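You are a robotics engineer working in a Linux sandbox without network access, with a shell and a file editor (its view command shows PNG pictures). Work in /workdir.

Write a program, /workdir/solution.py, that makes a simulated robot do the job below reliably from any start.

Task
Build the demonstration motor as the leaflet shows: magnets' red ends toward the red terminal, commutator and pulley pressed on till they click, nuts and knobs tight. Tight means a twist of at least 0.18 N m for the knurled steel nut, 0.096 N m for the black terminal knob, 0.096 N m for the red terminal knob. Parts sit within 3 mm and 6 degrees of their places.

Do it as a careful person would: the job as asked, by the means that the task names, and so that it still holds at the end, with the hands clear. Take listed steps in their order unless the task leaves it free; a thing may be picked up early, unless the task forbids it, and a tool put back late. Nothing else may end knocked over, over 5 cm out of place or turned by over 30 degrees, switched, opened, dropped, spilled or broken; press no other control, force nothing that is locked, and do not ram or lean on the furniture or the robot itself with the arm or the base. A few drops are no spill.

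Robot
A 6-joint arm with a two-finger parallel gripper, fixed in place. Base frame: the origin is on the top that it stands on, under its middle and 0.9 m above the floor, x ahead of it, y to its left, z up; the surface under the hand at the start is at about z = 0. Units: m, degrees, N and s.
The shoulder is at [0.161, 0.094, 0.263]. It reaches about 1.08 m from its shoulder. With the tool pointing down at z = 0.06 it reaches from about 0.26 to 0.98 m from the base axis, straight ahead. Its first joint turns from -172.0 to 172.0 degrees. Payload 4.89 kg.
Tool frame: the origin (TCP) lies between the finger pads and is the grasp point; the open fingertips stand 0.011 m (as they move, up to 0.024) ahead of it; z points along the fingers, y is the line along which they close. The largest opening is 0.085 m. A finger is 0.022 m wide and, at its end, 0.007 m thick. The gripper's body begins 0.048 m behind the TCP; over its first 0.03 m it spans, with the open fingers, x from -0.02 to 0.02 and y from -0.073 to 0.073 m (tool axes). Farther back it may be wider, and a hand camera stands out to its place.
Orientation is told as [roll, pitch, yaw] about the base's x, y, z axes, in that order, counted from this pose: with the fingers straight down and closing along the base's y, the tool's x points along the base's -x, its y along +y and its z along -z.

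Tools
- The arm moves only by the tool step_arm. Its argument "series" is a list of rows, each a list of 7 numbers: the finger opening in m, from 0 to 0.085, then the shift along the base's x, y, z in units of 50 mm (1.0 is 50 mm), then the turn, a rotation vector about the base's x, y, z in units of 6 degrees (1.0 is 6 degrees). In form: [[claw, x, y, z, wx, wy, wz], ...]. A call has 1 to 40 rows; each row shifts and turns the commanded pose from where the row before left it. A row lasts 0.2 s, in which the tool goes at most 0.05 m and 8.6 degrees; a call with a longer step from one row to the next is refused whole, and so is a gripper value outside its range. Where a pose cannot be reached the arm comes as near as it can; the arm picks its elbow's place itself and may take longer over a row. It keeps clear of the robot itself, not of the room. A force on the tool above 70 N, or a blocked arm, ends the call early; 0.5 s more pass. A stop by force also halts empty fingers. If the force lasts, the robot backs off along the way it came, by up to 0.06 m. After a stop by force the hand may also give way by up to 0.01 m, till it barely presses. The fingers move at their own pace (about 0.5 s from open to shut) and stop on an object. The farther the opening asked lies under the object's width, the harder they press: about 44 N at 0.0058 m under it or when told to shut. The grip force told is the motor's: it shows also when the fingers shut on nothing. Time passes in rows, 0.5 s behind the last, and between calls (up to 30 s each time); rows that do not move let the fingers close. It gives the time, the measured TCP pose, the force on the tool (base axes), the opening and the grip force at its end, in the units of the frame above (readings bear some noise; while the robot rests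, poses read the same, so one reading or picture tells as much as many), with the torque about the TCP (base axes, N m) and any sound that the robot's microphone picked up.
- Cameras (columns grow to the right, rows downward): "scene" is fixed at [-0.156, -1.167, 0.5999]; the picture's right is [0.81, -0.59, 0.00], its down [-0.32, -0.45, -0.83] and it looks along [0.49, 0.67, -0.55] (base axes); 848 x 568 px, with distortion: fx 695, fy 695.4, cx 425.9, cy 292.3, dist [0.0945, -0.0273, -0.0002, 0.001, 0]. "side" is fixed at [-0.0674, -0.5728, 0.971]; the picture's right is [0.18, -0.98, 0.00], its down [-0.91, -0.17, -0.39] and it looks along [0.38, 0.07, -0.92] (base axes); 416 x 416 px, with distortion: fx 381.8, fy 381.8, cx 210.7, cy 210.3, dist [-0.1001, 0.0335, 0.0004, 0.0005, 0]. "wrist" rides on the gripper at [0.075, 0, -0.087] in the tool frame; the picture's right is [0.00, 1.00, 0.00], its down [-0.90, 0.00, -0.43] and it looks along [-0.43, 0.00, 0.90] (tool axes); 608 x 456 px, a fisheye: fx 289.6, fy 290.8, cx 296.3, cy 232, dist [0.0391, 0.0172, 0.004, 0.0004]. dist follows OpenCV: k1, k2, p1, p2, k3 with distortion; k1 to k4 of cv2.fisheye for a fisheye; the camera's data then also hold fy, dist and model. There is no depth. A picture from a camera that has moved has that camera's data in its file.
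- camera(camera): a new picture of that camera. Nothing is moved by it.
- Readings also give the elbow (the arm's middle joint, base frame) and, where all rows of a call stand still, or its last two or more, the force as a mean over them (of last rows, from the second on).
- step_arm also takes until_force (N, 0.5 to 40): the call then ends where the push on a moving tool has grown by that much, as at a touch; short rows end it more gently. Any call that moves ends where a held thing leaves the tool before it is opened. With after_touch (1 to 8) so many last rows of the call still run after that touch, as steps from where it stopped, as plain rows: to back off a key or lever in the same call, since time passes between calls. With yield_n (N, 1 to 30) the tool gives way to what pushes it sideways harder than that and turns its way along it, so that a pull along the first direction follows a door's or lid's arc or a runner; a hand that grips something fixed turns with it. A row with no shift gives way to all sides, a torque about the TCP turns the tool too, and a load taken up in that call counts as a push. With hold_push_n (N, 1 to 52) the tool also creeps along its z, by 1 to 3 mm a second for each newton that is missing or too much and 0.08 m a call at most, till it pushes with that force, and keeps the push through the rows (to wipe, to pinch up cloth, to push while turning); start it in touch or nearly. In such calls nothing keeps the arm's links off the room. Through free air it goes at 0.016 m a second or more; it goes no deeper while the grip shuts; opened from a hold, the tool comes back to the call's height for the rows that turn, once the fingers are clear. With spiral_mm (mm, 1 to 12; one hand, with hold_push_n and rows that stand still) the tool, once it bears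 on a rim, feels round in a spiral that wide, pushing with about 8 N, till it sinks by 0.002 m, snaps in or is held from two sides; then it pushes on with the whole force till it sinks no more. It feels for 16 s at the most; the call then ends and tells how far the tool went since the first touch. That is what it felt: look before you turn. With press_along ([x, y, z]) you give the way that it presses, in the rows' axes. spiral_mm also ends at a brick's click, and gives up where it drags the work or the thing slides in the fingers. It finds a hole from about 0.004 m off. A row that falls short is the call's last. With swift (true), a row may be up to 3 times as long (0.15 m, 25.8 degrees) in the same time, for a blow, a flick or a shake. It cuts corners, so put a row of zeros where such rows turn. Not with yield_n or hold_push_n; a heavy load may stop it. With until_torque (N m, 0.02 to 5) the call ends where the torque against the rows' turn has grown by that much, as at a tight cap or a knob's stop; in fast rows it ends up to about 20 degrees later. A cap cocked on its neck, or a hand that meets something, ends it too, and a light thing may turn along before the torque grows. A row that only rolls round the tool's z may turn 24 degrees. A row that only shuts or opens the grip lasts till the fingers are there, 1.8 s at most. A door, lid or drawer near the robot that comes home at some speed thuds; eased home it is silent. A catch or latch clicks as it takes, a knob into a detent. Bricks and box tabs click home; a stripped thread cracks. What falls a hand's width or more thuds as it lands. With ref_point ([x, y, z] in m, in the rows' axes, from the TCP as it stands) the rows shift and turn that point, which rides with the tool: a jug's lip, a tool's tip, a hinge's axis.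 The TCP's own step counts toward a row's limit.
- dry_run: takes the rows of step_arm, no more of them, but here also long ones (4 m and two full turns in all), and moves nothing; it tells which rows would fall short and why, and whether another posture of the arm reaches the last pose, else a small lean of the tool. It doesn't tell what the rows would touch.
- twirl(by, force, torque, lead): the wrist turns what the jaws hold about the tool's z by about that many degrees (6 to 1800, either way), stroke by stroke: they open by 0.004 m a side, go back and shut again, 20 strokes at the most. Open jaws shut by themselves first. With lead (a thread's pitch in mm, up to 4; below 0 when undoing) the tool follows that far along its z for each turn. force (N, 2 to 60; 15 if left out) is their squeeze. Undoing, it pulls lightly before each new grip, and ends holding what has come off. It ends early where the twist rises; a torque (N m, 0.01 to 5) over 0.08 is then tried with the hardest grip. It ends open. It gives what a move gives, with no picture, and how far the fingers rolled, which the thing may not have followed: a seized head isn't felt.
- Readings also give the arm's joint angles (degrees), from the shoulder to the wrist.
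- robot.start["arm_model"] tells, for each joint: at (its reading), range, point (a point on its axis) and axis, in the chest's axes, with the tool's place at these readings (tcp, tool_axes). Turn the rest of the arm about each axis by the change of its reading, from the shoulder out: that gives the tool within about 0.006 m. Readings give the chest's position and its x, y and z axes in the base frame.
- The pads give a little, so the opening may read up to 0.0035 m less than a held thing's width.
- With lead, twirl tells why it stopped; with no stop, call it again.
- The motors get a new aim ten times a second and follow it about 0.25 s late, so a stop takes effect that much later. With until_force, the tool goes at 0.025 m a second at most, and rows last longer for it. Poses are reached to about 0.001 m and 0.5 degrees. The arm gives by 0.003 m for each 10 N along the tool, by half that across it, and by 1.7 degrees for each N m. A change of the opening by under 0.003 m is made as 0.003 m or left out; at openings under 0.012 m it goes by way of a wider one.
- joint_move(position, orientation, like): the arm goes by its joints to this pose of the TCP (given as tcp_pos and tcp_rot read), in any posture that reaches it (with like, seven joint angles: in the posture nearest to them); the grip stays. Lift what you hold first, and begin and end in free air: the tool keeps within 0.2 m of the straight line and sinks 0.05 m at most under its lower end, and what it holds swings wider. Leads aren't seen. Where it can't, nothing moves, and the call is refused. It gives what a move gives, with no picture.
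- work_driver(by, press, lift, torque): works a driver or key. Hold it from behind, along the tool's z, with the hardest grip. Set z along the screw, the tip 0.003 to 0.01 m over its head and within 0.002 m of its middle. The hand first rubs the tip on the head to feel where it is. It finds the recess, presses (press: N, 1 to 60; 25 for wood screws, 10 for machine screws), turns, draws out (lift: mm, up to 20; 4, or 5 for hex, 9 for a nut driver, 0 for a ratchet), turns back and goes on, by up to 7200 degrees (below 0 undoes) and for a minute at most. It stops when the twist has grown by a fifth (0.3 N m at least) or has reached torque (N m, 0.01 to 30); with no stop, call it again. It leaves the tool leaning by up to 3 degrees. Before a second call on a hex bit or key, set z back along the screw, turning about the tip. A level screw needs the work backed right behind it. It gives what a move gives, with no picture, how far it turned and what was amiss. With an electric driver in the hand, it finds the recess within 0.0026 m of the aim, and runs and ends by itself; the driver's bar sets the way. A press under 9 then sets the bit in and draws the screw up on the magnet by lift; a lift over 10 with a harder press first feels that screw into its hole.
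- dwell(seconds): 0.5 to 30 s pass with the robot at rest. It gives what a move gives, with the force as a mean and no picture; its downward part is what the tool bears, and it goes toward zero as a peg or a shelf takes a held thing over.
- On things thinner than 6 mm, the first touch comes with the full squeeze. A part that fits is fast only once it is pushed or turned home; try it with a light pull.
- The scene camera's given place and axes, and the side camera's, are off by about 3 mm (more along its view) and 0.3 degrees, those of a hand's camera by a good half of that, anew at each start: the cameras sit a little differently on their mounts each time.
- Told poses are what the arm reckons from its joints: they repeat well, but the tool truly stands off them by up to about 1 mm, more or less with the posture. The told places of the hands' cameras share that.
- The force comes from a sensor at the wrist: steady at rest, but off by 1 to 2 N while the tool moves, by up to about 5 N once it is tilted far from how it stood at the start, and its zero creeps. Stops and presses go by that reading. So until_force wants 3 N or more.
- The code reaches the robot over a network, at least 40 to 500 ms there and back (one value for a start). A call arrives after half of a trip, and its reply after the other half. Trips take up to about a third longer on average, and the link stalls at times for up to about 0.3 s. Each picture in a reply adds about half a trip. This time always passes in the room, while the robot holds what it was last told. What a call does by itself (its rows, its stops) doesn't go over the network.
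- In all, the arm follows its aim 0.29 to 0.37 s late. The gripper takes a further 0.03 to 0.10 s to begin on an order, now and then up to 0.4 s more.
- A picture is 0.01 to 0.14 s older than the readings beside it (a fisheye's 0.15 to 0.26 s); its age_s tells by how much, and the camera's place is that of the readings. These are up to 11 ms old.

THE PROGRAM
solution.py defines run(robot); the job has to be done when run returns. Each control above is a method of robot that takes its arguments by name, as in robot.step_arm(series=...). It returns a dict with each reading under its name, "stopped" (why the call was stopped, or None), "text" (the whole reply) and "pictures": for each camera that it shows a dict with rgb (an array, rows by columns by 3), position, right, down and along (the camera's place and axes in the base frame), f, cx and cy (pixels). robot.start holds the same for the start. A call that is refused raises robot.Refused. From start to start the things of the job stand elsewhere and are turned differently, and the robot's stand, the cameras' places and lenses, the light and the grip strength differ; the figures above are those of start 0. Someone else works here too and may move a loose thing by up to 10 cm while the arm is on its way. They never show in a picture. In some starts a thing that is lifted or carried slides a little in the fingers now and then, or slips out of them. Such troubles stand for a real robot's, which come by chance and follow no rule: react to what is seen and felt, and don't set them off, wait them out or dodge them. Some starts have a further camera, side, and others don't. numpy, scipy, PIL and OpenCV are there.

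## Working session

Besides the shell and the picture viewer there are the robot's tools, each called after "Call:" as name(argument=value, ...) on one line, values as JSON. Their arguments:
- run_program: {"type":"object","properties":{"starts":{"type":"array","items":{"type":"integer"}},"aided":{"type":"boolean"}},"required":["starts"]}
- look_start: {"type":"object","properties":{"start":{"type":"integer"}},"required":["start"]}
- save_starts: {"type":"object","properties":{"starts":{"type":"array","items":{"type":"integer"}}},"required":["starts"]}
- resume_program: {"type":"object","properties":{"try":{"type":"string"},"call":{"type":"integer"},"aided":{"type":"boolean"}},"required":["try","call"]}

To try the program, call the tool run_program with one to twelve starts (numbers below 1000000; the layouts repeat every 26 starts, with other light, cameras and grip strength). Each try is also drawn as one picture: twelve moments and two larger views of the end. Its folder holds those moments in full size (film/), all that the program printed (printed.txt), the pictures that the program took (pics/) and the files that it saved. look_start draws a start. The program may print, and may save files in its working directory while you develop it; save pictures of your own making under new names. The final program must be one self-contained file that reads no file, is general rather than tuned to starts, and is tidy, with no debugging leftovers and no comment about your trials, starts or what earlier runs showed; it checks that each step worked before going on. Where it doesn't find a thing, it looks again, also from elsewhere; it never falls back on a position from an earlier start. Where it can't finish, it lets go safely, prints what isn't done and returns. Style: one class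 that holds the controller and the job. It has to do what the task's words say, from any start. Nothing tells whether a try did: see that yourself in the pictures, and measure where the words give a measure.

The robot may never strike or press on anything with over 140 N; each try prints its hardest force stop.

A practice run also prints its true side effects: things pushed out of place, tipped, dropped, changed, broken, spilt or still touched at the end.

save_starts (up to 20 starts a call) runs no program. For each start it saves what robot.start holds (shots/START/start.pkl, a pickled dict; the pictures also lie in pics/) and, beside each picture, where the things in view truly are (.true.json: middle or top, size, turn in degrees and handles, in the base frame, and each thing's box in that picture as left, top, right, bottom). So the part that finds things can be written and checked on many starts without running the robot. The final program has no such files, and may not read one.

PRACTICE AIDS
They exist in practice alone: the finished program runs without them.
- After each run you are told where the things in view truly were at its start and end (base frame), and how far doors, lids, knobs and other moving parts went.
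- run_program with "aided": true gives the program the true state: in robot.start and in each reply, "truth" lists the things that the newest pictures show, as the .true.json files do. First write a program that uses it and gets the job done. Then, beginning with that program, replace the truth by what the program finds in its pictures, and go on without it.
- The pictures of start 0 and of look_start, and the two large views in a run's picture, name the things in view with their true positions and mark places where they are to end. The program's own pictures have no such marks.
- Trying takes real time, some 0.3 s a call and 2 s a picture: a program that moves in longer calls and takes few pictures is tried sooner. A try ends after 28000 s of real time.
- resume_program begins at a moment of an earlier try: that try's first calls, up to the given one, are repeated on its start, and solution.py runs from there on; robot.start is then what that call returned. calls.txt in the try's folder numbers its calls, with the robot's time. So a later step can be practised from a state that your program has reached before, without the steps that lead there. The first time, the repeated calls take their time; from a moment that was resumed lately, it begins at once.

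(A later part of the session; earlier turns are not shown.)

```bash
cd /workdir; ls runs/004_start0 runs/004_start0/*/; cut -c1-700 runs/004_start0/printed.txt | head -50; head -12 runs/004_start0/calls.txt | cut -c1-300
python3 - <<'E'
from PIL import Image
import glob
fs=sorted(glob.glob('/workdir/runs/004_start0/pics/*wrist.png')); print(fs)
for i,f in enumerate(fs):
    Image.open(f).resize((1520,1140),Image.LANCZOS).save(f'/tmp/w{i}.png')
E
```

```text
runs/004_start0:
calls.txt
film
film.png
pics
printed.txt
solution.py

runs/004_start0/film/:
00_0s.png
01_5s.png
02_5s.png
03_11s.png
04_18s.png
05_25s.png
06_25s.png
07_30s.png
08_35s.png
09_36s.png
10_36s.png
11_37s.png

runs/004_start0/pics/:
000_scene.json
000_scene.png
000_side.json
000_side.png
000_wrist.json
000_wrist.png
002_wrist.json
002_wrist.png
005_wrist.json
005_wrist.png
008_wrist.json
008_wrist.png
011_wrist.json
011_wrist.png
013_wrist.json
013_wrist.png
017_wrist.json
017_wrist.png
020_wrist.json
020_wrist.png
023_wrist.json
023_wrist.png
026_wrist.json
026_wrist.png
028_wrist.json
028_wrist.png
031_wrist.json
031_wrist.png
032_scene.json
032_scene.png
033_side.json
033_side.png
['Refused', 'start']
dict_keys(['stopped', 'text', 'time', 'tcp_pos', 'tcp_rot', 'force', 'torque', 'width', 'grasp_force', 'joint angles', 'elbow', 'chest position', 'chest axes', 'truth', 'pictures', 'arm_model'])
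[{'name': 'bearing cup', 'centre': [0.419, -0.575, 0.01], 'size': [0.018, 0.018, 0.02], 'yaw': 103.0, 'tilt': 0, 'foot_top_z': [0.0, 0.02]}, {'name': 'wound rotor', 'centre': [0.431, -0.624, 0.059], 'size': [0.04, 0.04, 0.118], 'yaw': 177.0, 'tilt': 0, 'foot_top_z': [0.0, 0.118]}, {'name': 'pole shoe', 'centre': [0.451, -0.469, 0.023], 'size': [0.016, 0.036, 0.046], 'yaw': 133.0, 'tilt': 0, 'foot_top_z': [0.0, 0.046]}, {'name': 'bar magnet', 'centre': [0.438, -0.261, 0.017], 'size': [0.055, 0.022, 0.016], 'yaw': -151.0, 'tilt': 0, 'foot_top_z': [0.009, 0.025]}, {'name': 'brush holder', 'centre': [0.379, -0.718, 0.043], 'size': [0.054, 0.016, 0.068], 'yaw': 90.0, 'tilt': 0, 'foot_top_z': [0.0
GO [ 0.31 -0.5   0.27] [0, 0, 0] 1.9807276725769043 [] 
 time: 2.6
tcp_pos: [0.3094, -0.5005, 0.2699]
tcp_rot: [0.2, 0.0, 0.0]
force: [0.0, 0.2, 0.1]
torque: [-0.04, 0.02, -0.01]
width: 0.0851
grasp_force: 0.0
joint angles: [-77.4, 12.0, 0.0, 103.1, 115.0, 89.9, -77.4]
elbow: [0.0858, -0.0849, 0.6789]
joints allow a turn about the tool's z of: [250.0, -90.0]
chest position: [0.0001, 0.0001, 0.2629]
chest axes: [[1.0, -0.0001, 0.0], [0.0001, 1.0, 0.0], [0.0, 0.0, 1.0]]
CAM 1.8264527320861816 dict_keys(['stopped', 'text', 'taken', 'truth', 'pictures']) taken
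[{'name': 'bearing cup', 'centre': [0.419, -0.575, 0.01], 'size': [0.018, 0.018, 0.02], 'yaw': 103.0, 'tilt': 0, 'foot_top_z': [0.0, 0.02]}, {'name': 'wound rotor', 'centre': [0.431, -0.624, 0.059], 'size': [0.04, 0.04, 0.118], 'yaw': 177.0, 'tilt': 0, 'foot_top_z': [0.0, 0.118]}, {'name': 'pole shoe', 'centre': [0.451, -0.469, 0.023], 'size': [0.016, 0.036, 0.046], 'yaw': 133.0, 'tilt': 0, 'foot_top_z': [0.0, 0.046]}, {'name': 'bar magnet', 'centre': [0.438, -0.261, 0.017], 'size': [0.055, 0.022, 0.016], 'yaw': -151.0, 'tilt': 0, 'foot_top_z': [0.009, 0.025]}, {'name': 'brush holder', 'centre': [0.379, -0.718, 0.043], 'size': [0.054, 0.016, 0.068], 'yaw': 90.0, 'tilt': 0, 'foot_top_z': [0.0
{'stopped': None, 'text': 'would fall short: row 1, 2 (row 1: joint 3 at its end (1 is at the shoulder); short by 0.182 m and 0.0 degrees; no clear posture reaches the last pose from here)', 'would fall short': 'row 1, 2 (row 1: joint 3 at its end (1 is at the shoulder); short by 0.182 m and 0.0 degrees; no clear posture reaches the last pose from here)', 'truth': [{'name': 'bearing cup', 'centre': [0.419, -0.575, 0.01], 'size': [0.018, 0.018, 0.02], 'yaw': 103.0, 'tilt': 0, 'foot_top_z': [0.0, 0.02]}, {'name': 'wound rotor', 'centre': [0.431, -0.624, 0.059], 'size': [0.04, 0.04, 0.118], 'yaw': 177.0, 'tilt': 0, 'foot_top_z': [0.0, 0.118]}, {'name': 'pole shoe', 'centre': [0.451, -0.469, 0.0
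GO [ 0.31 -0.5   0.16] [0, 0, 0] 1.2810077667236328 [] 
 time: 4.9
tcp_pos: [0.3096, -0.5, 0.1599]
tcp_rot: [0.1, 0.0, 0.0]
force: [-0.8, 0.2, 0.1]
torque: [-0.06, -0.13, 0.02]
width: 0.0851
grasp_force: 0.0
joint angles: [-77.3, 20.5, 0.0, 110.9, 131.3, 90.0, -77.3]
elbow: [0.0988, -0.1439, 0.6609]
joints allow a turn about the tool's z of: [250.0, -90.0]
chest position: [0.0001, 0.0001, 0.2629]
chest axes: [[1.0, 0.0, 0.0], [0.0, 1.0, 0.0], [0.0, 0.0, 1.0]]
CAM 1.7955043315887451 dict_keys(['stopped', 'text', 'taken', 'truth', 'pictures']) taken
GO [ 0.26 -0.5   0.15] [0, 0, 0] 1.7226524353027344 [] 
 time: 6.9
tcp_pos: [0.2599, -0.4999, 0.1501]
tcp_rot: [0.0, -0.1, 0.0]
force: [0.1, 0.3, -0.6]
torque: [-0.02, 0.02, -0.01]
width: 0.0851
grasp_force: 0.0
joint angles: [-82.7, 19.1, 0.0, 114.9, 134.1, 89.9, -82.7]
elbow: [0.085, -0.137, 0.6651]
joints allow a turn about the tool's z of: [250.0, -90.0]
chest position: [0.0001, 0.0001, 0.2629]
chest axes: [[1.0, 0.0, 0.0], [0.0, 1.0, 0.0], [0.0, 0.0, 1.0]]
CAM 1.6166741847991943 dict_keys(['stopped', 'text', 'taken', 'truth', 'pictures']) taken
GO [ 0.31 -0.5   0.16] [0, 0, -90] 2.505064010620117 [] 
 time: 10.7
tcp_pos: [0.3101, -0.4996, 0.1597]
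1 2.6 s step_arm
2 2.9 s camera
3 3.4 s dry_run
4 4.9 s step_arm
5 5.3 s camera
6 6.9 s step_arm
7 7.3 s camera
8 10.7 s step_arm
9 11.1 s camera
10 14.6 s step_arm
11 14.9 s camera
12 18.5 s step_arm
['/workdir/runs/004_start0/pics/000_wrist.png', '/workdir/runs/004_start0/pics/002_wrist.png', '/workdir/runs/004_start0/pics/005_wrist.png', '/workdir/runs/004_start0/pics/008_wrist.png', '/workdir/runs/004_start0/pics/011_wrist.png', '/workdir/runs/004_start0/pics/013_wrist.png', '/workdir/runs/004_start0/pics/017_wrist.png', '/workdir/runs/004_start0/pics/020_wrist.png', '/workdir/runs/004_start0/pics/023_wrist.png', '/workdir/runs/004_start0/pics/026_wrist.png', '/workdir/runs/004_start0/pics/028_wrist.png', '/workdir/runs/004_start0/pics/031_wrist.png']
```

View /tmp/w2.png

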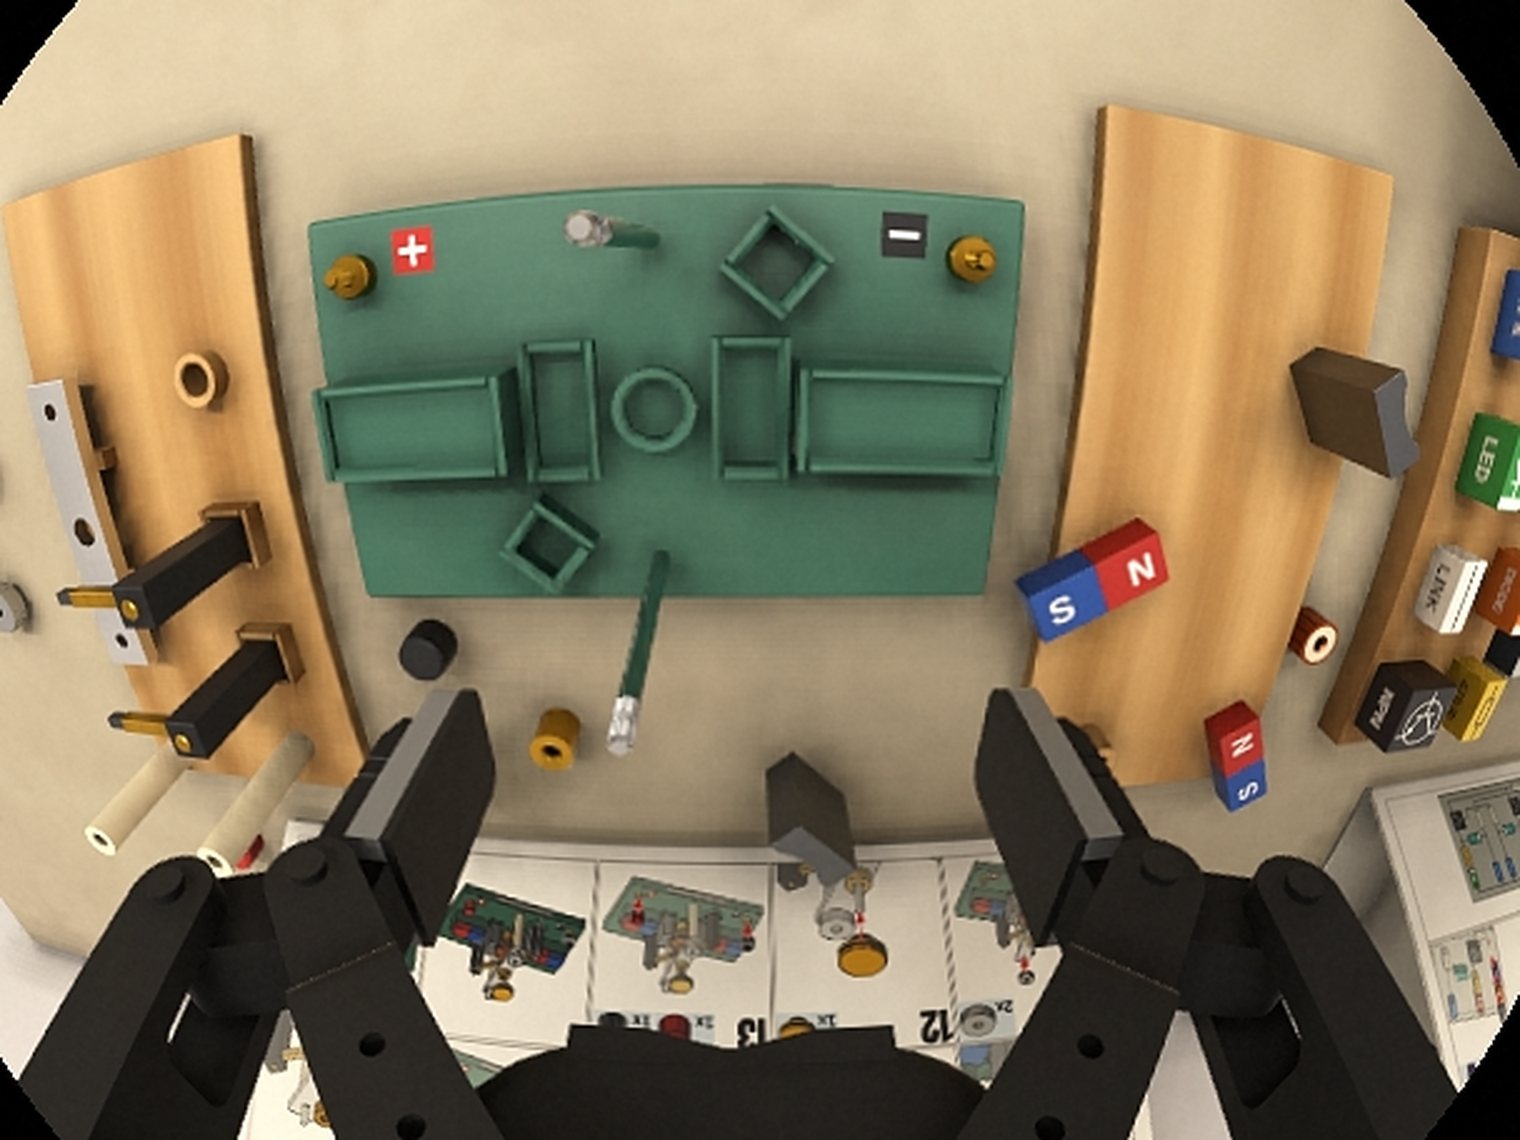

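View /tmp/w9.png

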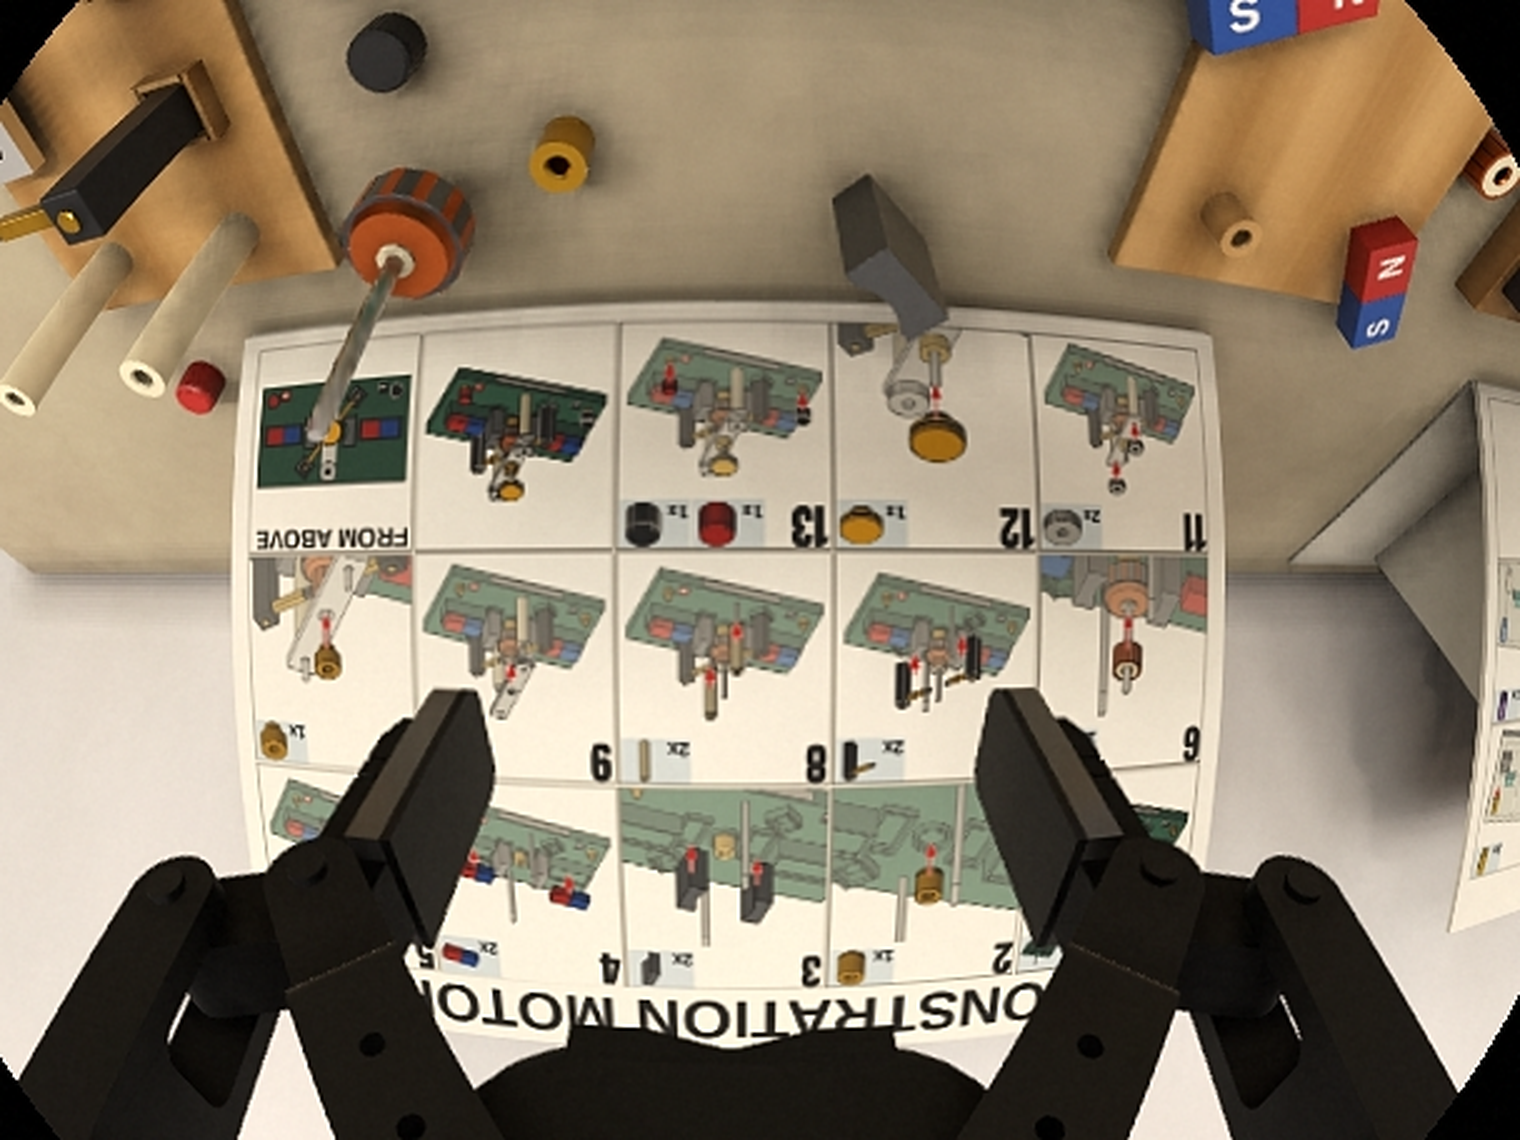

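View /tmp/w11.png

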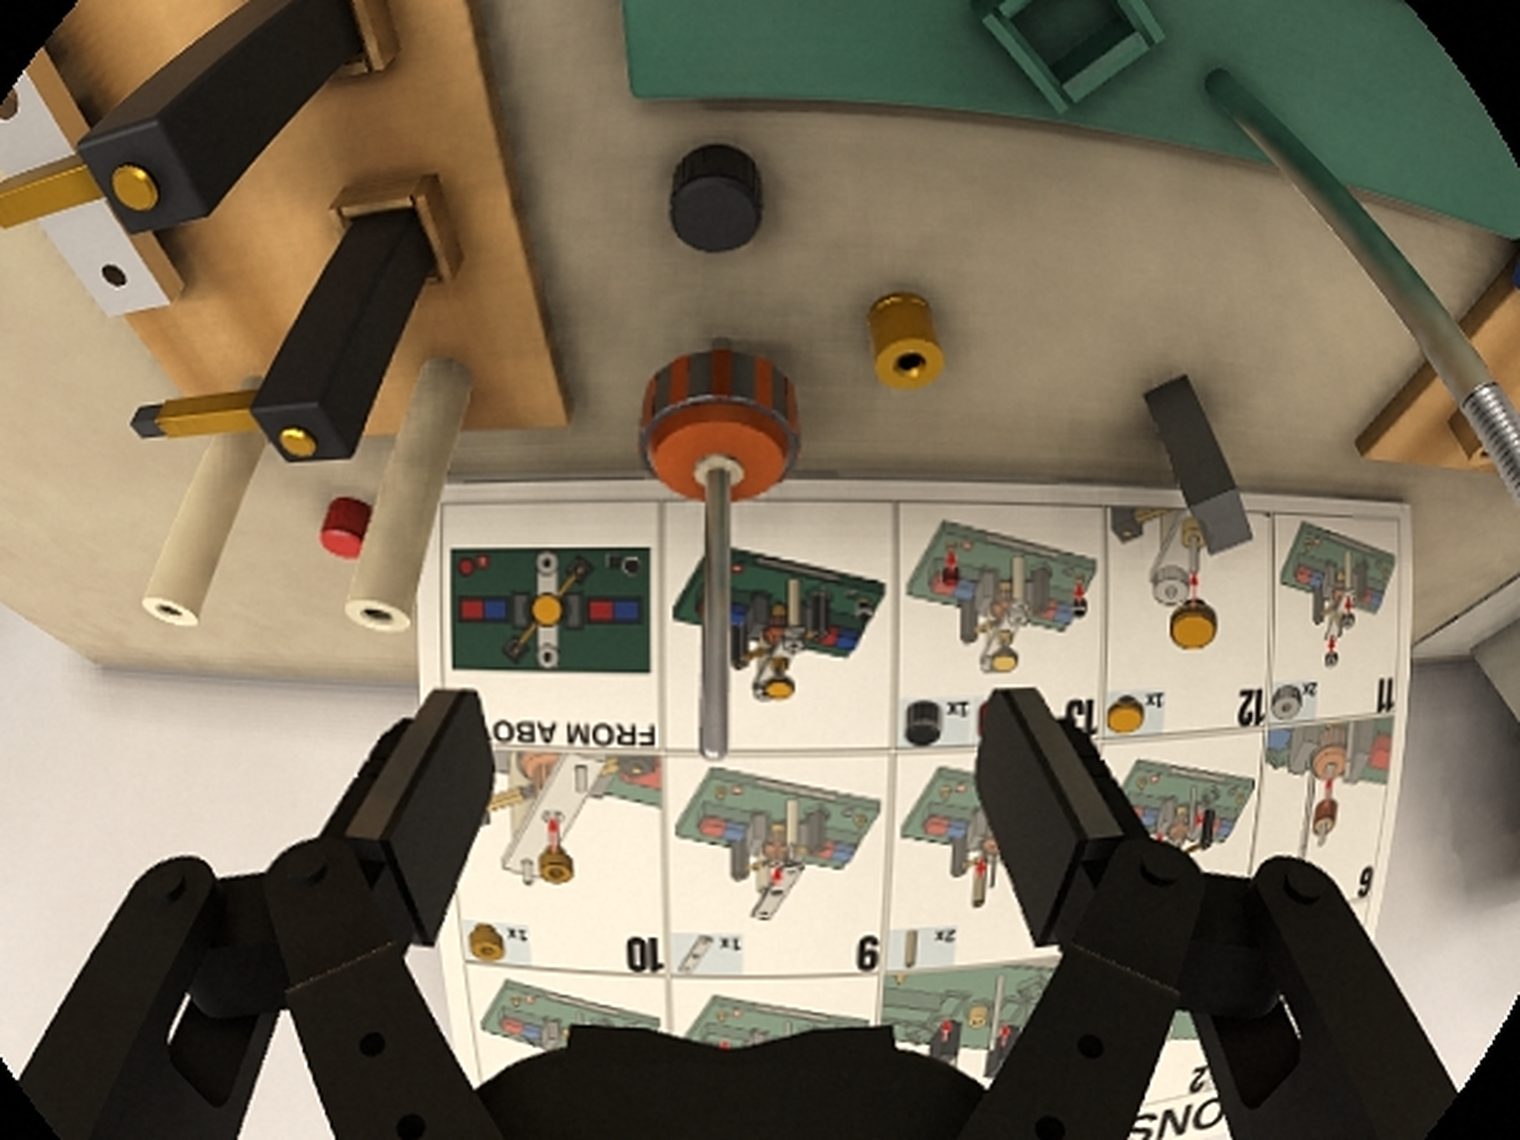

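```bash
mkdir -p /workdir/dev && cd /workdir/dev && cat > tl.py <<'E'
import numpy as np, cv2, json, glob
from PIL import Image
class Cam:
    def __init__(s,d):
        s.d=d; s.rgb=d['rgb']; s.o=np.array(d['position'],float)
        R=np.array([d['right'],d['down'],d['along']],float).T
        u,_,v=np.linalg.svd(R); s.R=u@v
        s.f=np.array([d['f'],d.get('fy',d['f'])]); s.c=np.array([d['cx'],d['cy']]); s.k=np.array(d.get('dist',[0]*5),float); s.fish=d.get('model')=='fisheye'
    def proj(s,P):
        q=(np.asarray(P,float)-s.o)@s.R
        if s.fish:
            r=np.hypot(q[...,0],q[...,1])+1e-12; t=np.arctan2(r,q[...,2]); t2=t*t
            g=t*(1+t2*(s.k[0]+t2*(s.k[1]+t2*(s.k[2]+t2*s.k[3]))))/r
            return q[...,:2]*g[...,None]*s.f+s.c
        x,y=q[...,0]/q[...,2],q[...,1]/q[...,2]; r2=x*x+y*y; k1,k2,p1,p2,k3=s.k
        g=1+r2*(k1+r2*(k2+r2*k3))
        return np.stack([x*g+2*p1*x*y+p2*(r2+2*x*x),y*g+p1*(r2+2*y*y)+2*p2*x*y],-1)*s.f+s.c
    def ray(s,uv):
        uv=np.asarray(uv,float).reshape(-1,1,2); K=np.array([[s.f[0],0,s.c[0]],[0,s.f[1],s.c[1]],[0,0,1]])
        n=(cv2.fisheye.undistortPoints(uv,K,s.k) if s.fish else cv2.undistortPoints(uv,K,s.k)).reshape(-1,2)
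        d=np.c_[n,np.ones(len(n))]@s.R.T
        return d/np.linalg.norm(d,axis=1)[:,None]
    def hit(s,uv,z):
        d=s.ray(uv); return s.o+d*((z-s.o[2])/d[:,2])[:,None]
def load(f):
    f=f.replace('.png','')
    d=json.load(open(f+'.json')); d['rgb']=np.array(Image.open(f+'.png').convert('RGB')); return Cam(d)
def tri(obs):
    A=np.zeros((3,3));b=np.zeros(3)
    for c,uv in obs:
        d=c.ray(uv)[0]; M=np.eye(3)-np.outer(d,d); A+=M; b+=M@c.o
    return np.linalg.solve(A,b)
def plane(c,o,ex,ey,ur,vr,res,grid=0.01):
    """picture of a plane; u to the right, v upward"""
    u=np.arange(ur[0],ur[1],res); v=np.arange(vr[1],vr[0],-res)
    P=np.array(o)+u[None,:,None]*np.array(ex)+v[:,None,None]*np.array(ey)
    m=c.proj(P).astype(np.float32)
    im=cv2.remap(c.rgb,m[...,0],m[...,1],cv2.INTER_CUBIC)
    if grid:
        ov=im.copy()
        for g in np.arange(np.ceil(ur[0]/grid),ur[1]/grid):
            x=int(round((g*grid-ur[0])/res)); cv2.line(ov,(x,0),(x,len(v)),(0,255,255),1); cv2.putText(im,'%d'%round(g*grid*1000),(x+1,10),0,0.35,(255,0,255),1); cv2.putText(ov,'%d'%round(g*grid*1000),(x+1,10),0,0.35,(255,0,255),1)
        for g in np.arange(np.ceil(vr[0]/grid),vr[1]/grid):
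            y=int(round((vr[1]-g*grid)/res)); cv2.line(ov,(0,y),(len(u),y),(0,255,255),1); cv2.putText(im,'%d'%round(g*grid*1000),(1,y-1),0,0.35,(255,0,255),1); cv2.putText(ov,'%d'%round(g*grid*1000),(1,y-1),0,0.35,(255,0,255),1)
        im=cv2.addWeighted(im,0.75,ov,0.25,0)
    return im
def save(im,f='/tmp/v.png'): Image.fromarray(im).save(f)
def tile(ims,n):
    h=max(i.shape[0] for i in ims);w=max(i.shape[1] for i in ims)
    M=np.zeros((h*((len(ims)+n-1)//n),w*n,3),np.uint8)
    for k,i in enumerate(ims): M[k//n*h:k//n*h+i.shape[0],k%n*w:k%n*w+i.shape[1]]=i
    return M
E
python3 - <<'E'
from tl import *
ims=[]
for s in range(26):
    c=load(f'/workdir/shots/{s}/pics/000_wrist'); im=cv2.resize(c.rgb,(304,228),interpolation=cv2.INTER_AREA); cv2.putText(im,str(s),(5,20),0,0.6,(255,0,0),2); ims.append(im)
save(tile(ims,5))
E
cd /workdir; cat > solution.py <<'E'
import numpy as np, time, os, sys
def run(robot):
    print('T0',time.time(),os.getcwd(),os.cpu_count(),os.uname().nodename)
    for i in range(5):
        robot.step_arm(series=[[0.085,0,0,0.05,0,0,0]]*10); robot.camera(camera='wrist')
    t=time.time(); a=np.random.rand(300000,3)
    for i in range(100): np.sin(a)
    print('cpu',time.time()-t)
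    print('T1',time.time())
E
hostname; python3 -c "
import numpy as np,time
t=time.time(); a=np.random.rand(300000,3)
for i in range(100): np.sin(a)
print('cpu',time.time()-t)"
```

```text
cpu 0.9144296646118164bash: hostname: command not found
```

Call:
run_program(starts=[1,2,3,4,5,6])

```text
start 1: the program ran to its end; ended at 15 s after 10 calls; force stops 0; side effects: none; picture: runs/005_start1/film.png
truly, at the start (base frame, m): bearing cup middle [0.026, -0.511, 0.01], turned -115.0 degrees; wound rotor middle [0.475, -0.359, 0.059], turned -78.0 degrees; pole shoe middle [0.206, -0.468, 0.032], turned 63.0 degrees; bar magnet middle [0.325, -0.341, 0.016], turned 75.0 degrees; brush holder middle [0.329, -0.818, 0.043], turned 90.0 degrees; bridge pillar middle [0.382, -0.804, 0.048], turned -90.0 degrees; pole shoe middle [0.366, -0.538, 0.023], turned -106.0 degrees; bar magnet middle [0.131, -0.386, 0.017], turned -64.0 degrees; brush holder middle [0.275, -0.818, 0.043], turned 90.0 degrees; bridge pillar middle [0.382, -0.87, 0.048], turned -90.0 degrees; bearing bridge middle [0.267, -0.875, 0.022], turned -90.0 degrees; flanged bush middle [0.021, -0.736, 0.009], turned 107.0 degrees; copper commutator middle [0.128, -0.472, 0.017], turned -160.0 degrees; knurled steel nut middle [0.087, -0.652, 0.007], turned 103.0 degrees; black terminal knob middle [0.363, -0.591, 0.009], turned 77.0 degrees; knurled steel nut middle [0.002, -0.82, 0.007], turned 109.0 degrees
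truly, at the end (base frame, m): bearing cup middle [0.026, -0.511, 0.01], turned -115.0 degrees; wound rotor middle [0.475, -0.359, 0.059], turned -78.0 degrees; pole shoe middle [0.206, -0.468, 0.032], turned 63.0 degrees; bar magnet middle [0.325, -0.341, 0.016], turned 75.0 degrees; brush holder middle [0.329, -0.818, 0.043], turned 90.0 degrees; bridge pillar middle [0.382, -0.804, 0.048], turned -90.0 degrees; pole shoe middle [0.366, -0.538, 0.023], turned -106.0 degrees; bar magnet middle [0.131, -0.386, 0.017], turned -64.0 degrees; brush holder middle [0.275, -0.818, 0.043], turned 90.0 degrees; bridge pillar middle [0.382, -0.87, 0.048], turned -90.0 degrees; bearing bridge middle [0.267, -0.875, 0.022], turned -90.0 degrees; flanged bush middle [0.021, -0.736, 0.009], turned 107.0 degrees; copper commutator middle [0.128, -0.472, 0.017], turned -160.0 degrees; knurled steel nut middle [0.087, -0.652, 0.007], turned 103.0 degrees; black terminal knob middle [0.363, -0.591, 0.009], turned 77.0 degrees; knurled steel nut middle [0.002, -0.82, 0.007], turned 109.0 degrees
T0 1798268423.2187018 /workdir/runs/005_start1 2 vm
cpu 0.8474056720733643
T1 1798268444.3652403

start 2: the program ran to its end; ended at 15 s after 10 calls; force stops 0; side effects: none; picture: runs/005_start2/film.png
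truly, at the start (base frame, m): bearing cup middle [0.375, 0.481, 0.01], turned -171.0 degrees; wound rotor middle [0.051, 0.461, 0.068], turned -20.0 degrees; pole shoe middle [-0.129, 0.589, 0.023], turned -171.0 degrees; bar magnet middle [0.288, 0.393, 0.008], turned -179.0 degrees; brush holder middle [0.327, 0.774, 0.043], turned -136.0 degrees; bridge pillar middle [0.28, 0.803, 0.048], turned 44.0 degrees; pole shoe middle [0.097, 0.628, 0.023], turned -21.0 degrees; bar magnet middle [0.157, 0.662, 0.008], turned 89.0 degrees; brush holder middle [0.364, 0.735, 0.043], turned -136.0 degrees; bridge pillar middle [0.327, 0.849, 0.048], turned 44.0 degrees; bearing bridge middle [0.411, 0.769, 0.022], turned 44.0 degrees; flanged bush middle [0.393, 0.709, 0.018], turned 112.0 degrees; copper commutator middle [0.096, 0.56, 0.008], turned 118.0 degrees; knurled steel nut middle [0.402, 0.904, 0.007], turned 80.0 degrees; black terminal knob middle [0.384, 0.571, 0.009], turned -155.0 degrees; knurled steel nut middle [0.547, 0.598, 0.007], turned 130.0 degrees
truly, at the end (base frame, m): bearing cup middle [0.375, 0.481, 0.01], turned -171.0 degrees; wound rotor middle [0.051, 0.461, 0.068], turned -20.0 degrees; pole shoe middle [-0.129, 0.589, 0.023], turned -171.0 degrees; bar magnet middle [0.288, 0.393, 0.008], turned -179.0 degrees; brush holder middle [0.327, 0.774, 0.043], turned -136.0 degrees; bridge pillar middle [0.28, 0.803, 0.048], turned 44.0 degrees; pole shoe middle [0.097, 0.628, 0.023], turned -21.0 degrees; bar magnet middle [0.157, 0.662, 0.008], turned 89.0 degrees; brush holder middle [0.364, 0.735, 0.043], turned -136.0 degrees; bridge pillar middle [0.327, 0.849, 0.048], turned 44.0 degrees; bearing bridge middle [0.411, 0.769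, 0.022], turned 44.0 degrees; flanged bush middle [0.393, 0.709, 0.018], turned 112.0 degrees; copper commutator middle [0.096, 0.56, 0.008], turned 118.0 degrees; knurled steel nut middle [0.402, 0.904, 0.007], turned 80.0 degrees; black terminal knob middle [0.384, 0.571, 0.009], turned -155.0 degrees; knurled steel nut middle [0.547, 0.598, 0.007], turned 130.0 degrees
T0 1798268397.6185706 /workdir/runs/005_start2 2 vm
cpu 0.8959293365478516
T1 1798268419.4836133

start 3: the program ran to its end; ended at 14 s after 10 calls; force stops 0; side effects: none; picture: runs/005_start3/film.png
truly, at the start (base frame, m): bearing cup middle [0.486, 0.074, 0.019], turned -23.0 degrees; wound rotor middle [0.393, -0.123, 0.068], turned 174.0 degrees; pole shoe middle [0.492, -0.028, 0.032], turned 31.0 degrees; bar magnet middle [0.219, -0.121, 0.008], turned -36.0 degrees; brush holder middle [0.776, -0.24, 0.043], turned 135.0 degrees; bridge pillar middle [0.803, -0.192, 0.048], turned -45.0 degrees; pole shoe middle [0.498, -0.293, 0.023], turned 139.0 degrees; bar magnet middle [0.417, -0.285, 0.008], turned -177.0 degrees; brush holder middle [0.738, -0.278, 0.043], turned 135.0 degrees; bridge pillar middle [0.85, -0.239, 0.048], turned -45.0 degrees; bearing bridge middle [0.772, -0.324, 0.022], turned -45.0 degrees; flanged bush middle [0.675, -0.053, 0.009], turned -170.0 degrees; copper commutator middle [0.596, 0.021, 0.008], turned 76.0 degrees; knurled steel nut middle [0.6, -0.458, 0.007], turned -106.0 degrees; black terminal knob middle [0.513, -0.341, 0.009], turned 130.0 degrees; knurled steel nut middle [0.459, -0.351, 0.007], turned -112.0 degrees
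truly, at the end (base frame, m): bearing cup middle [0.486, 0.074, 0.019], turned -23.0 degrees; wound rotor middle [0.393, -0.123, 0.068], turned 174.0 degrees; pole shoe middle [0.492, -0.028, 0.032], turned 31.0 degrees; bar magnet middle [0.219, -0.121, 0.008], turned -36.0 degrees; brush holder middle [0.776, -0.24, 0.043], turned 135.0 degrees; bridge pillar middle [0.803, -0.192, 0.048], turned -45.0 degrees; pole shoe middle [0.498, -0.293, 0.023], turned 139.0 degrees; bar magnet middle [0.417, -0.285, 0.008], turned -177.0 degrees; brush holder middle [0.738, -0.278, 0.043], turned 135.0 degrees; bridge pillar middle [0.85, -0.239, 0.048], turned -45.0 degrees; bearing bridge middle [0.772, -0.324, 0.022], turned -45.0 degrees; flanged bush middle [0.675, -0.053, 0.009], turned -170.0 degrees; copper commutator middle [0.596, 0.021, 0.008], turned 76.0 degrees; knurled steel nut middle [0.6, -0.458, 0.007], turned -106.0 degrees; black terminal knob middle [0.513, -0.341, 0.009], turned 130.0 degrees; knurled steel nut middle [0.459, -0.351, 0.007], turned -112.0 degrees
T0 1798268397.473128 /workdir/runs/005_start3 2 vm
cpu 0.8800790309906006
T1 1798268418.3452303

start 4: the program ran to its end; ended at 16 s after 10 calls; force stops 0; side effects: none; picture: runs/005_start4/film.png
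truly, at the start (base frame, m): bearing cup middle [0.172, -0.428, 0.019], turned 80.0 degrees; wound rotor middle [0.35, -0.6, 0.059], turned -120.0 degrees; pole shoe middle [0.345, -0.779, 0.023], turned 45.0 degrees; bar magnet middle [0.037, -0.437, 0.008], turned -165.0 degrees; brush holder middle [0.34, -0.868, 0.043], turned 92.0 degrees; bridge pillar middle [0.393, -0.852, 0.048], turned -88.0 degrees; pole shoe middle [0.215, -0.391, 0.032], turned 98.0 degrees; bar magnet middle [0.097, -0.575, 0.008], turned -124.0 degrees; brush holder middle [0.287, -0.87, 0.043], turned 92.0 degrees; bridge pillar middle [0.395, -0.918, 0.048], turned -88.0 degrees; bearing bridge middle [0.281, -0.927, 0.022], turned -88.0 degrees; flanged bush middle [0.131, -0.689, 0.009], turned 75.0 degrees; copper commutator middle [0.392, -0.504, 0.017], turned -172.0 degrees; knurled steel nut middle [0.384, -0.704, 0.007], turned 36.0 degrees; black terminal knob middle [0.443, -0.408, 0.009], turned 91.0 degrees; knurled steel nut middle [-0.004, -0.858, 0.007], turned -26.0 degrees
truly, at the end (base frame, m): bearing cup middle [0.172, -0.428, 0.019], turned 80.0 degrees; wound rotor middle [0.35, -0.6, 0.059], turned -120.0 degrees; pole shoe middle [0.345, -0.779, 0.023], turned 45.0 degrees; bar magnet middle [0.037, -0.437, 0.008], turned -165.0 degrees; brush holder middle [0.34, -0.868, 0.043], turned 92.0 degrees; bridge pillar middle [0.393, -0.852, 0.048], turned -88.0 degrees; pole shoe middle [0.215, -0.391, 0.032], turned 98.0 degrees; bar magnet middle [0.097, -0.575, 0.008], turned -124.0 degrees; brush holder middle [0.287, -0.87, 0.043], turned 92.0 degrees; bridge pillar middle [0.395, -0.918, 0.048], turned -88.0 degrees; bearing bridge middle [0.281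, -0.927, 0.022], turned -88.0 degrees; flanged bush middle [0.131, -0.689, 0.009], turned 75.0 degrees; copper commutator middle [0.392, -0.504, 0.017], turned -172.0 degrees; knurled steel nut middle [0.384, -0.704, 0.007], turned 36.0 degrees; black terminal knob middle [0.443, -0.408, 0.009], turned 91.0 degrees; knurled steel nut middle [-0.004, -0.858, 0.007], turned -26.0 degrees
T0 1798268425.8205497 /workdir/runs/005_start4 2 vm
cpu 0.8496150970458984
T1 1798268447.474067

start 5: the program ran to its end; ended at 14 s after 10 calls; force stops 0; side effects: none; picture: runs/005_start5/film.png
truly, at the start (base frame, m): bearing cup middle [0.393, -0.589, 0.01], turned -58.0 degrees; wound rotor middle [0.397, -0.343, 0.068], turned -107.0 degrees; pole shoe middle [0.403, -0.457, 0.023], turned -85.0 degrees; bar magnet middle [0.041, -0.432, 0.008], turned 179.0 degrees; brush holder middle [0.379, -0.768, 0.043], turned 90.0 degrees; bridge pillar middle [0.432, -0.754, 0.048], turned -90.0 degrees; pole shoe middle [0.083, -0.637, 0.023], turned -104.0 degrees; bar magnet middle [0.104, -0.58, 0.008], turned -136.0 degrees; brush holder middle [0.325, -0.768, 0.043], turned 90.0 degrees; bridge pillar middle [0.432, -0.82, 0.048], turned -90.0 degrees; bearing bridge middle [0.317, -0.825, 0.022], turned -90.0 degrees; flanged bush middle [0.431, -0.645, 0.009], turned -98.0 degrees; copper commutator middle [0.341, -0.264, 0.01], turned -30.0 degrees; knurled steel nut middle [0.053, -0.844, 0.007], turned 31.0 degrees; black terminal knob middle [0.448, -0.564, 0.009], turned 41.0 degrees; knurled steel nut middle [0.072, -0.777, 0.007], turned -78.0 degrees
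truly, at the end (base frame, m): bearing cup middle [0.393, -0.589, 0.01], turned -58.0 degrees; wound rotor middle [0.397, -0.343, 0.068], turned -107.0 degrees; pole shoe middle [0.403, -0.457, 0.023], turned -85.0 degrees; bar magnet middle [0.041, -0.432, 0.008], turned 179.0 degrees; brush holder middle [0.379, -0.768, 0.043], turned 90.0 degrees; bridge pillar middle [0.432, -0.754, 0.048], turned -90.0 degrees; pole shoe middle [0.083, -0.637, 0.023], turned -104.0 degrees; bar magnet middle [0.104, -0.58, 0.008], turned -136.0 degrees; brush holder middle [0.325, -0.768, 0.043], turned 90.0 degrees; bridge pillar middle [0.432, -0.82, 0.048], turned -90.0 degrees; bearing bridge middle [0.317, -0.825, 0.022], turned -90.0 degrees; flanged bush middle [0.431, -0.645, 0.009], turned -98.0 degrees; copper commutator middle [0.341, -0.264, 0.01], turned -30.0 degrees; knurled steel nut middle [0.053, -0.844, 0.007], turned 31.0 degrees; black terminal knob middle [0.448, -0.564, 0.009], turned 41.0 degrees; knurled steel nut middle [0.072, -0.777, 0.007], turned -78.0 degrees
T0 1798268396.4156997 /workdir/runs/005_start5 2 vm
cpu 0.9040794372558594
T1 1798268416.4679513

start 6: the program ran to its end; ended at 17 s after 10 calls; force stops 0; side effects: none; picture: runs/005_start6/film.png
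truly, at the start (base frame, m): bearing cup middle [0.508, -0.341, 0.01], turned -78.0 degrees; wound rotor middle [0.742, -0.243, 0.059], turned 31.0 degrees; pole shoe middle [0.455, -0.076, 0.023], turned 4.0 degrees; bar magnet middle [0.511, -0.405, 0.008], turned -144.0 degrees; brush holder middle [0.837, -0.378, 0.043], turned 138.0 degrees; bridge pillar middle [0.862, -0.33, 0.048], turned -42.0 degrees; pole shoe middle [0.562, -0.121, 0.032], turned 130.0 degrees; bar magnet middle [0.42, -0.194, 0.017], turned -91.0 degrees; brush holder middle [0.801, -0.418, 0.043], turned 138.0 degrees; bridge pillar middle [0.911, -0.374, 0.048], turned -42.0 degrees; bearing bridge middle [0.837, -0.463, 0.022], turned -42.0 degrees; flanged bush middle [0.571, -0.427, 0.009], turned -133.0 degrees; copper commutator middle [0.709, -0.183, 0.008], turned 54.0 degrees; knurled steel nut middle [0.863, -0.57, 0.007], turned 152.0 degrees; black terminal knob middle [0.35, -0.38, 0.009], turned -86.0 degrees; knurled steel nut middle [1.002, -0.362, 0.007], turned -19.0 degrees
truly, at the end (base frame, m): bearing cup middle [0.508, -0.341, 0.01], turned -78.0 degrees; wound rotor middle [0.742, -0.243, 0.059], turned 31.0 degrees; pole shoe middle [0.455, -0.076, 0.023], turned 4.0 degrees; bar magnet middle [0.511, -0.405, 0.008], turned -144.0 degrees; brush holder middle [0.837, -0.378, 0.043], turned 138.0 degrees; bridge pillar middle [0.862, -0.33, 0.048], turned -42.0 degrees; pole shoe middle [0.562, -0.121, 0.032], turned 130.0 degrees; bar magnet middle [0.42, -0.194, 0.017], turned -91.0 degrees; brush holder middle [0.801, -0.418, 0.043], turned 138.0 degrees; bridge pillar middle [0.911, -0.374, 0.048], turned -42.0 degrees; bearing bridge middle [0.837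, -0.463, 0.022], turned -42.0 degrees; flanged bush middle [0.571, -0.427, 0.009], turned -133.0 degrees; copper commutator middle [0.709, -0.183, 0.008], turned 54.0 degrees; knurled steel nut middle [0.863, -0.57, 0.007], turned 152.0 degrees; black terminal knob middle [0.35, -0.38, 0.009], turned -86.0 degrees; knurled steel nut middle [1.002, -0.362, 0.007], turned -19.0 degrees
T0 1798268397.234113 /workdir/runs/005_start6 2 vm
cpu 0.8763797283172607
T1 1798268420.5873857
```

```bash
cd /workdir; cat runs/*/printed.txt | grep -E '^(T0|T1|cpu)'
```

```text
T0 1798268423.2187018 /workdir/runs/005_start1 2 vm
cpu 0.8474056720733643
T1 1798268444.3652403
T0 1798268397.6185706 /workdir/runs/005_start2 2 vm
cpu 0.8959293365478516
T1 1798268419.4836133
T0 1798268397.473128 /workdir/runs/005_start3 2 vm
cpu 0.8800790309906006
T1 1798268418.3452303
T0 1798268425.8205497 /workdir/runs/005_start4 2 vm
cpu 0.8496150970458984
T1 1798268447.474067
T0 1798268396.4156997 /workdir/runs/005_start5 2 vm
cpu 0.9040794372558594
T1 1798268416.4679513
T0 1798268397.234113 /workdir/runs/005_start6 2 vm
cpu 0.8763797283172607
T1 1798268420.5873857
```

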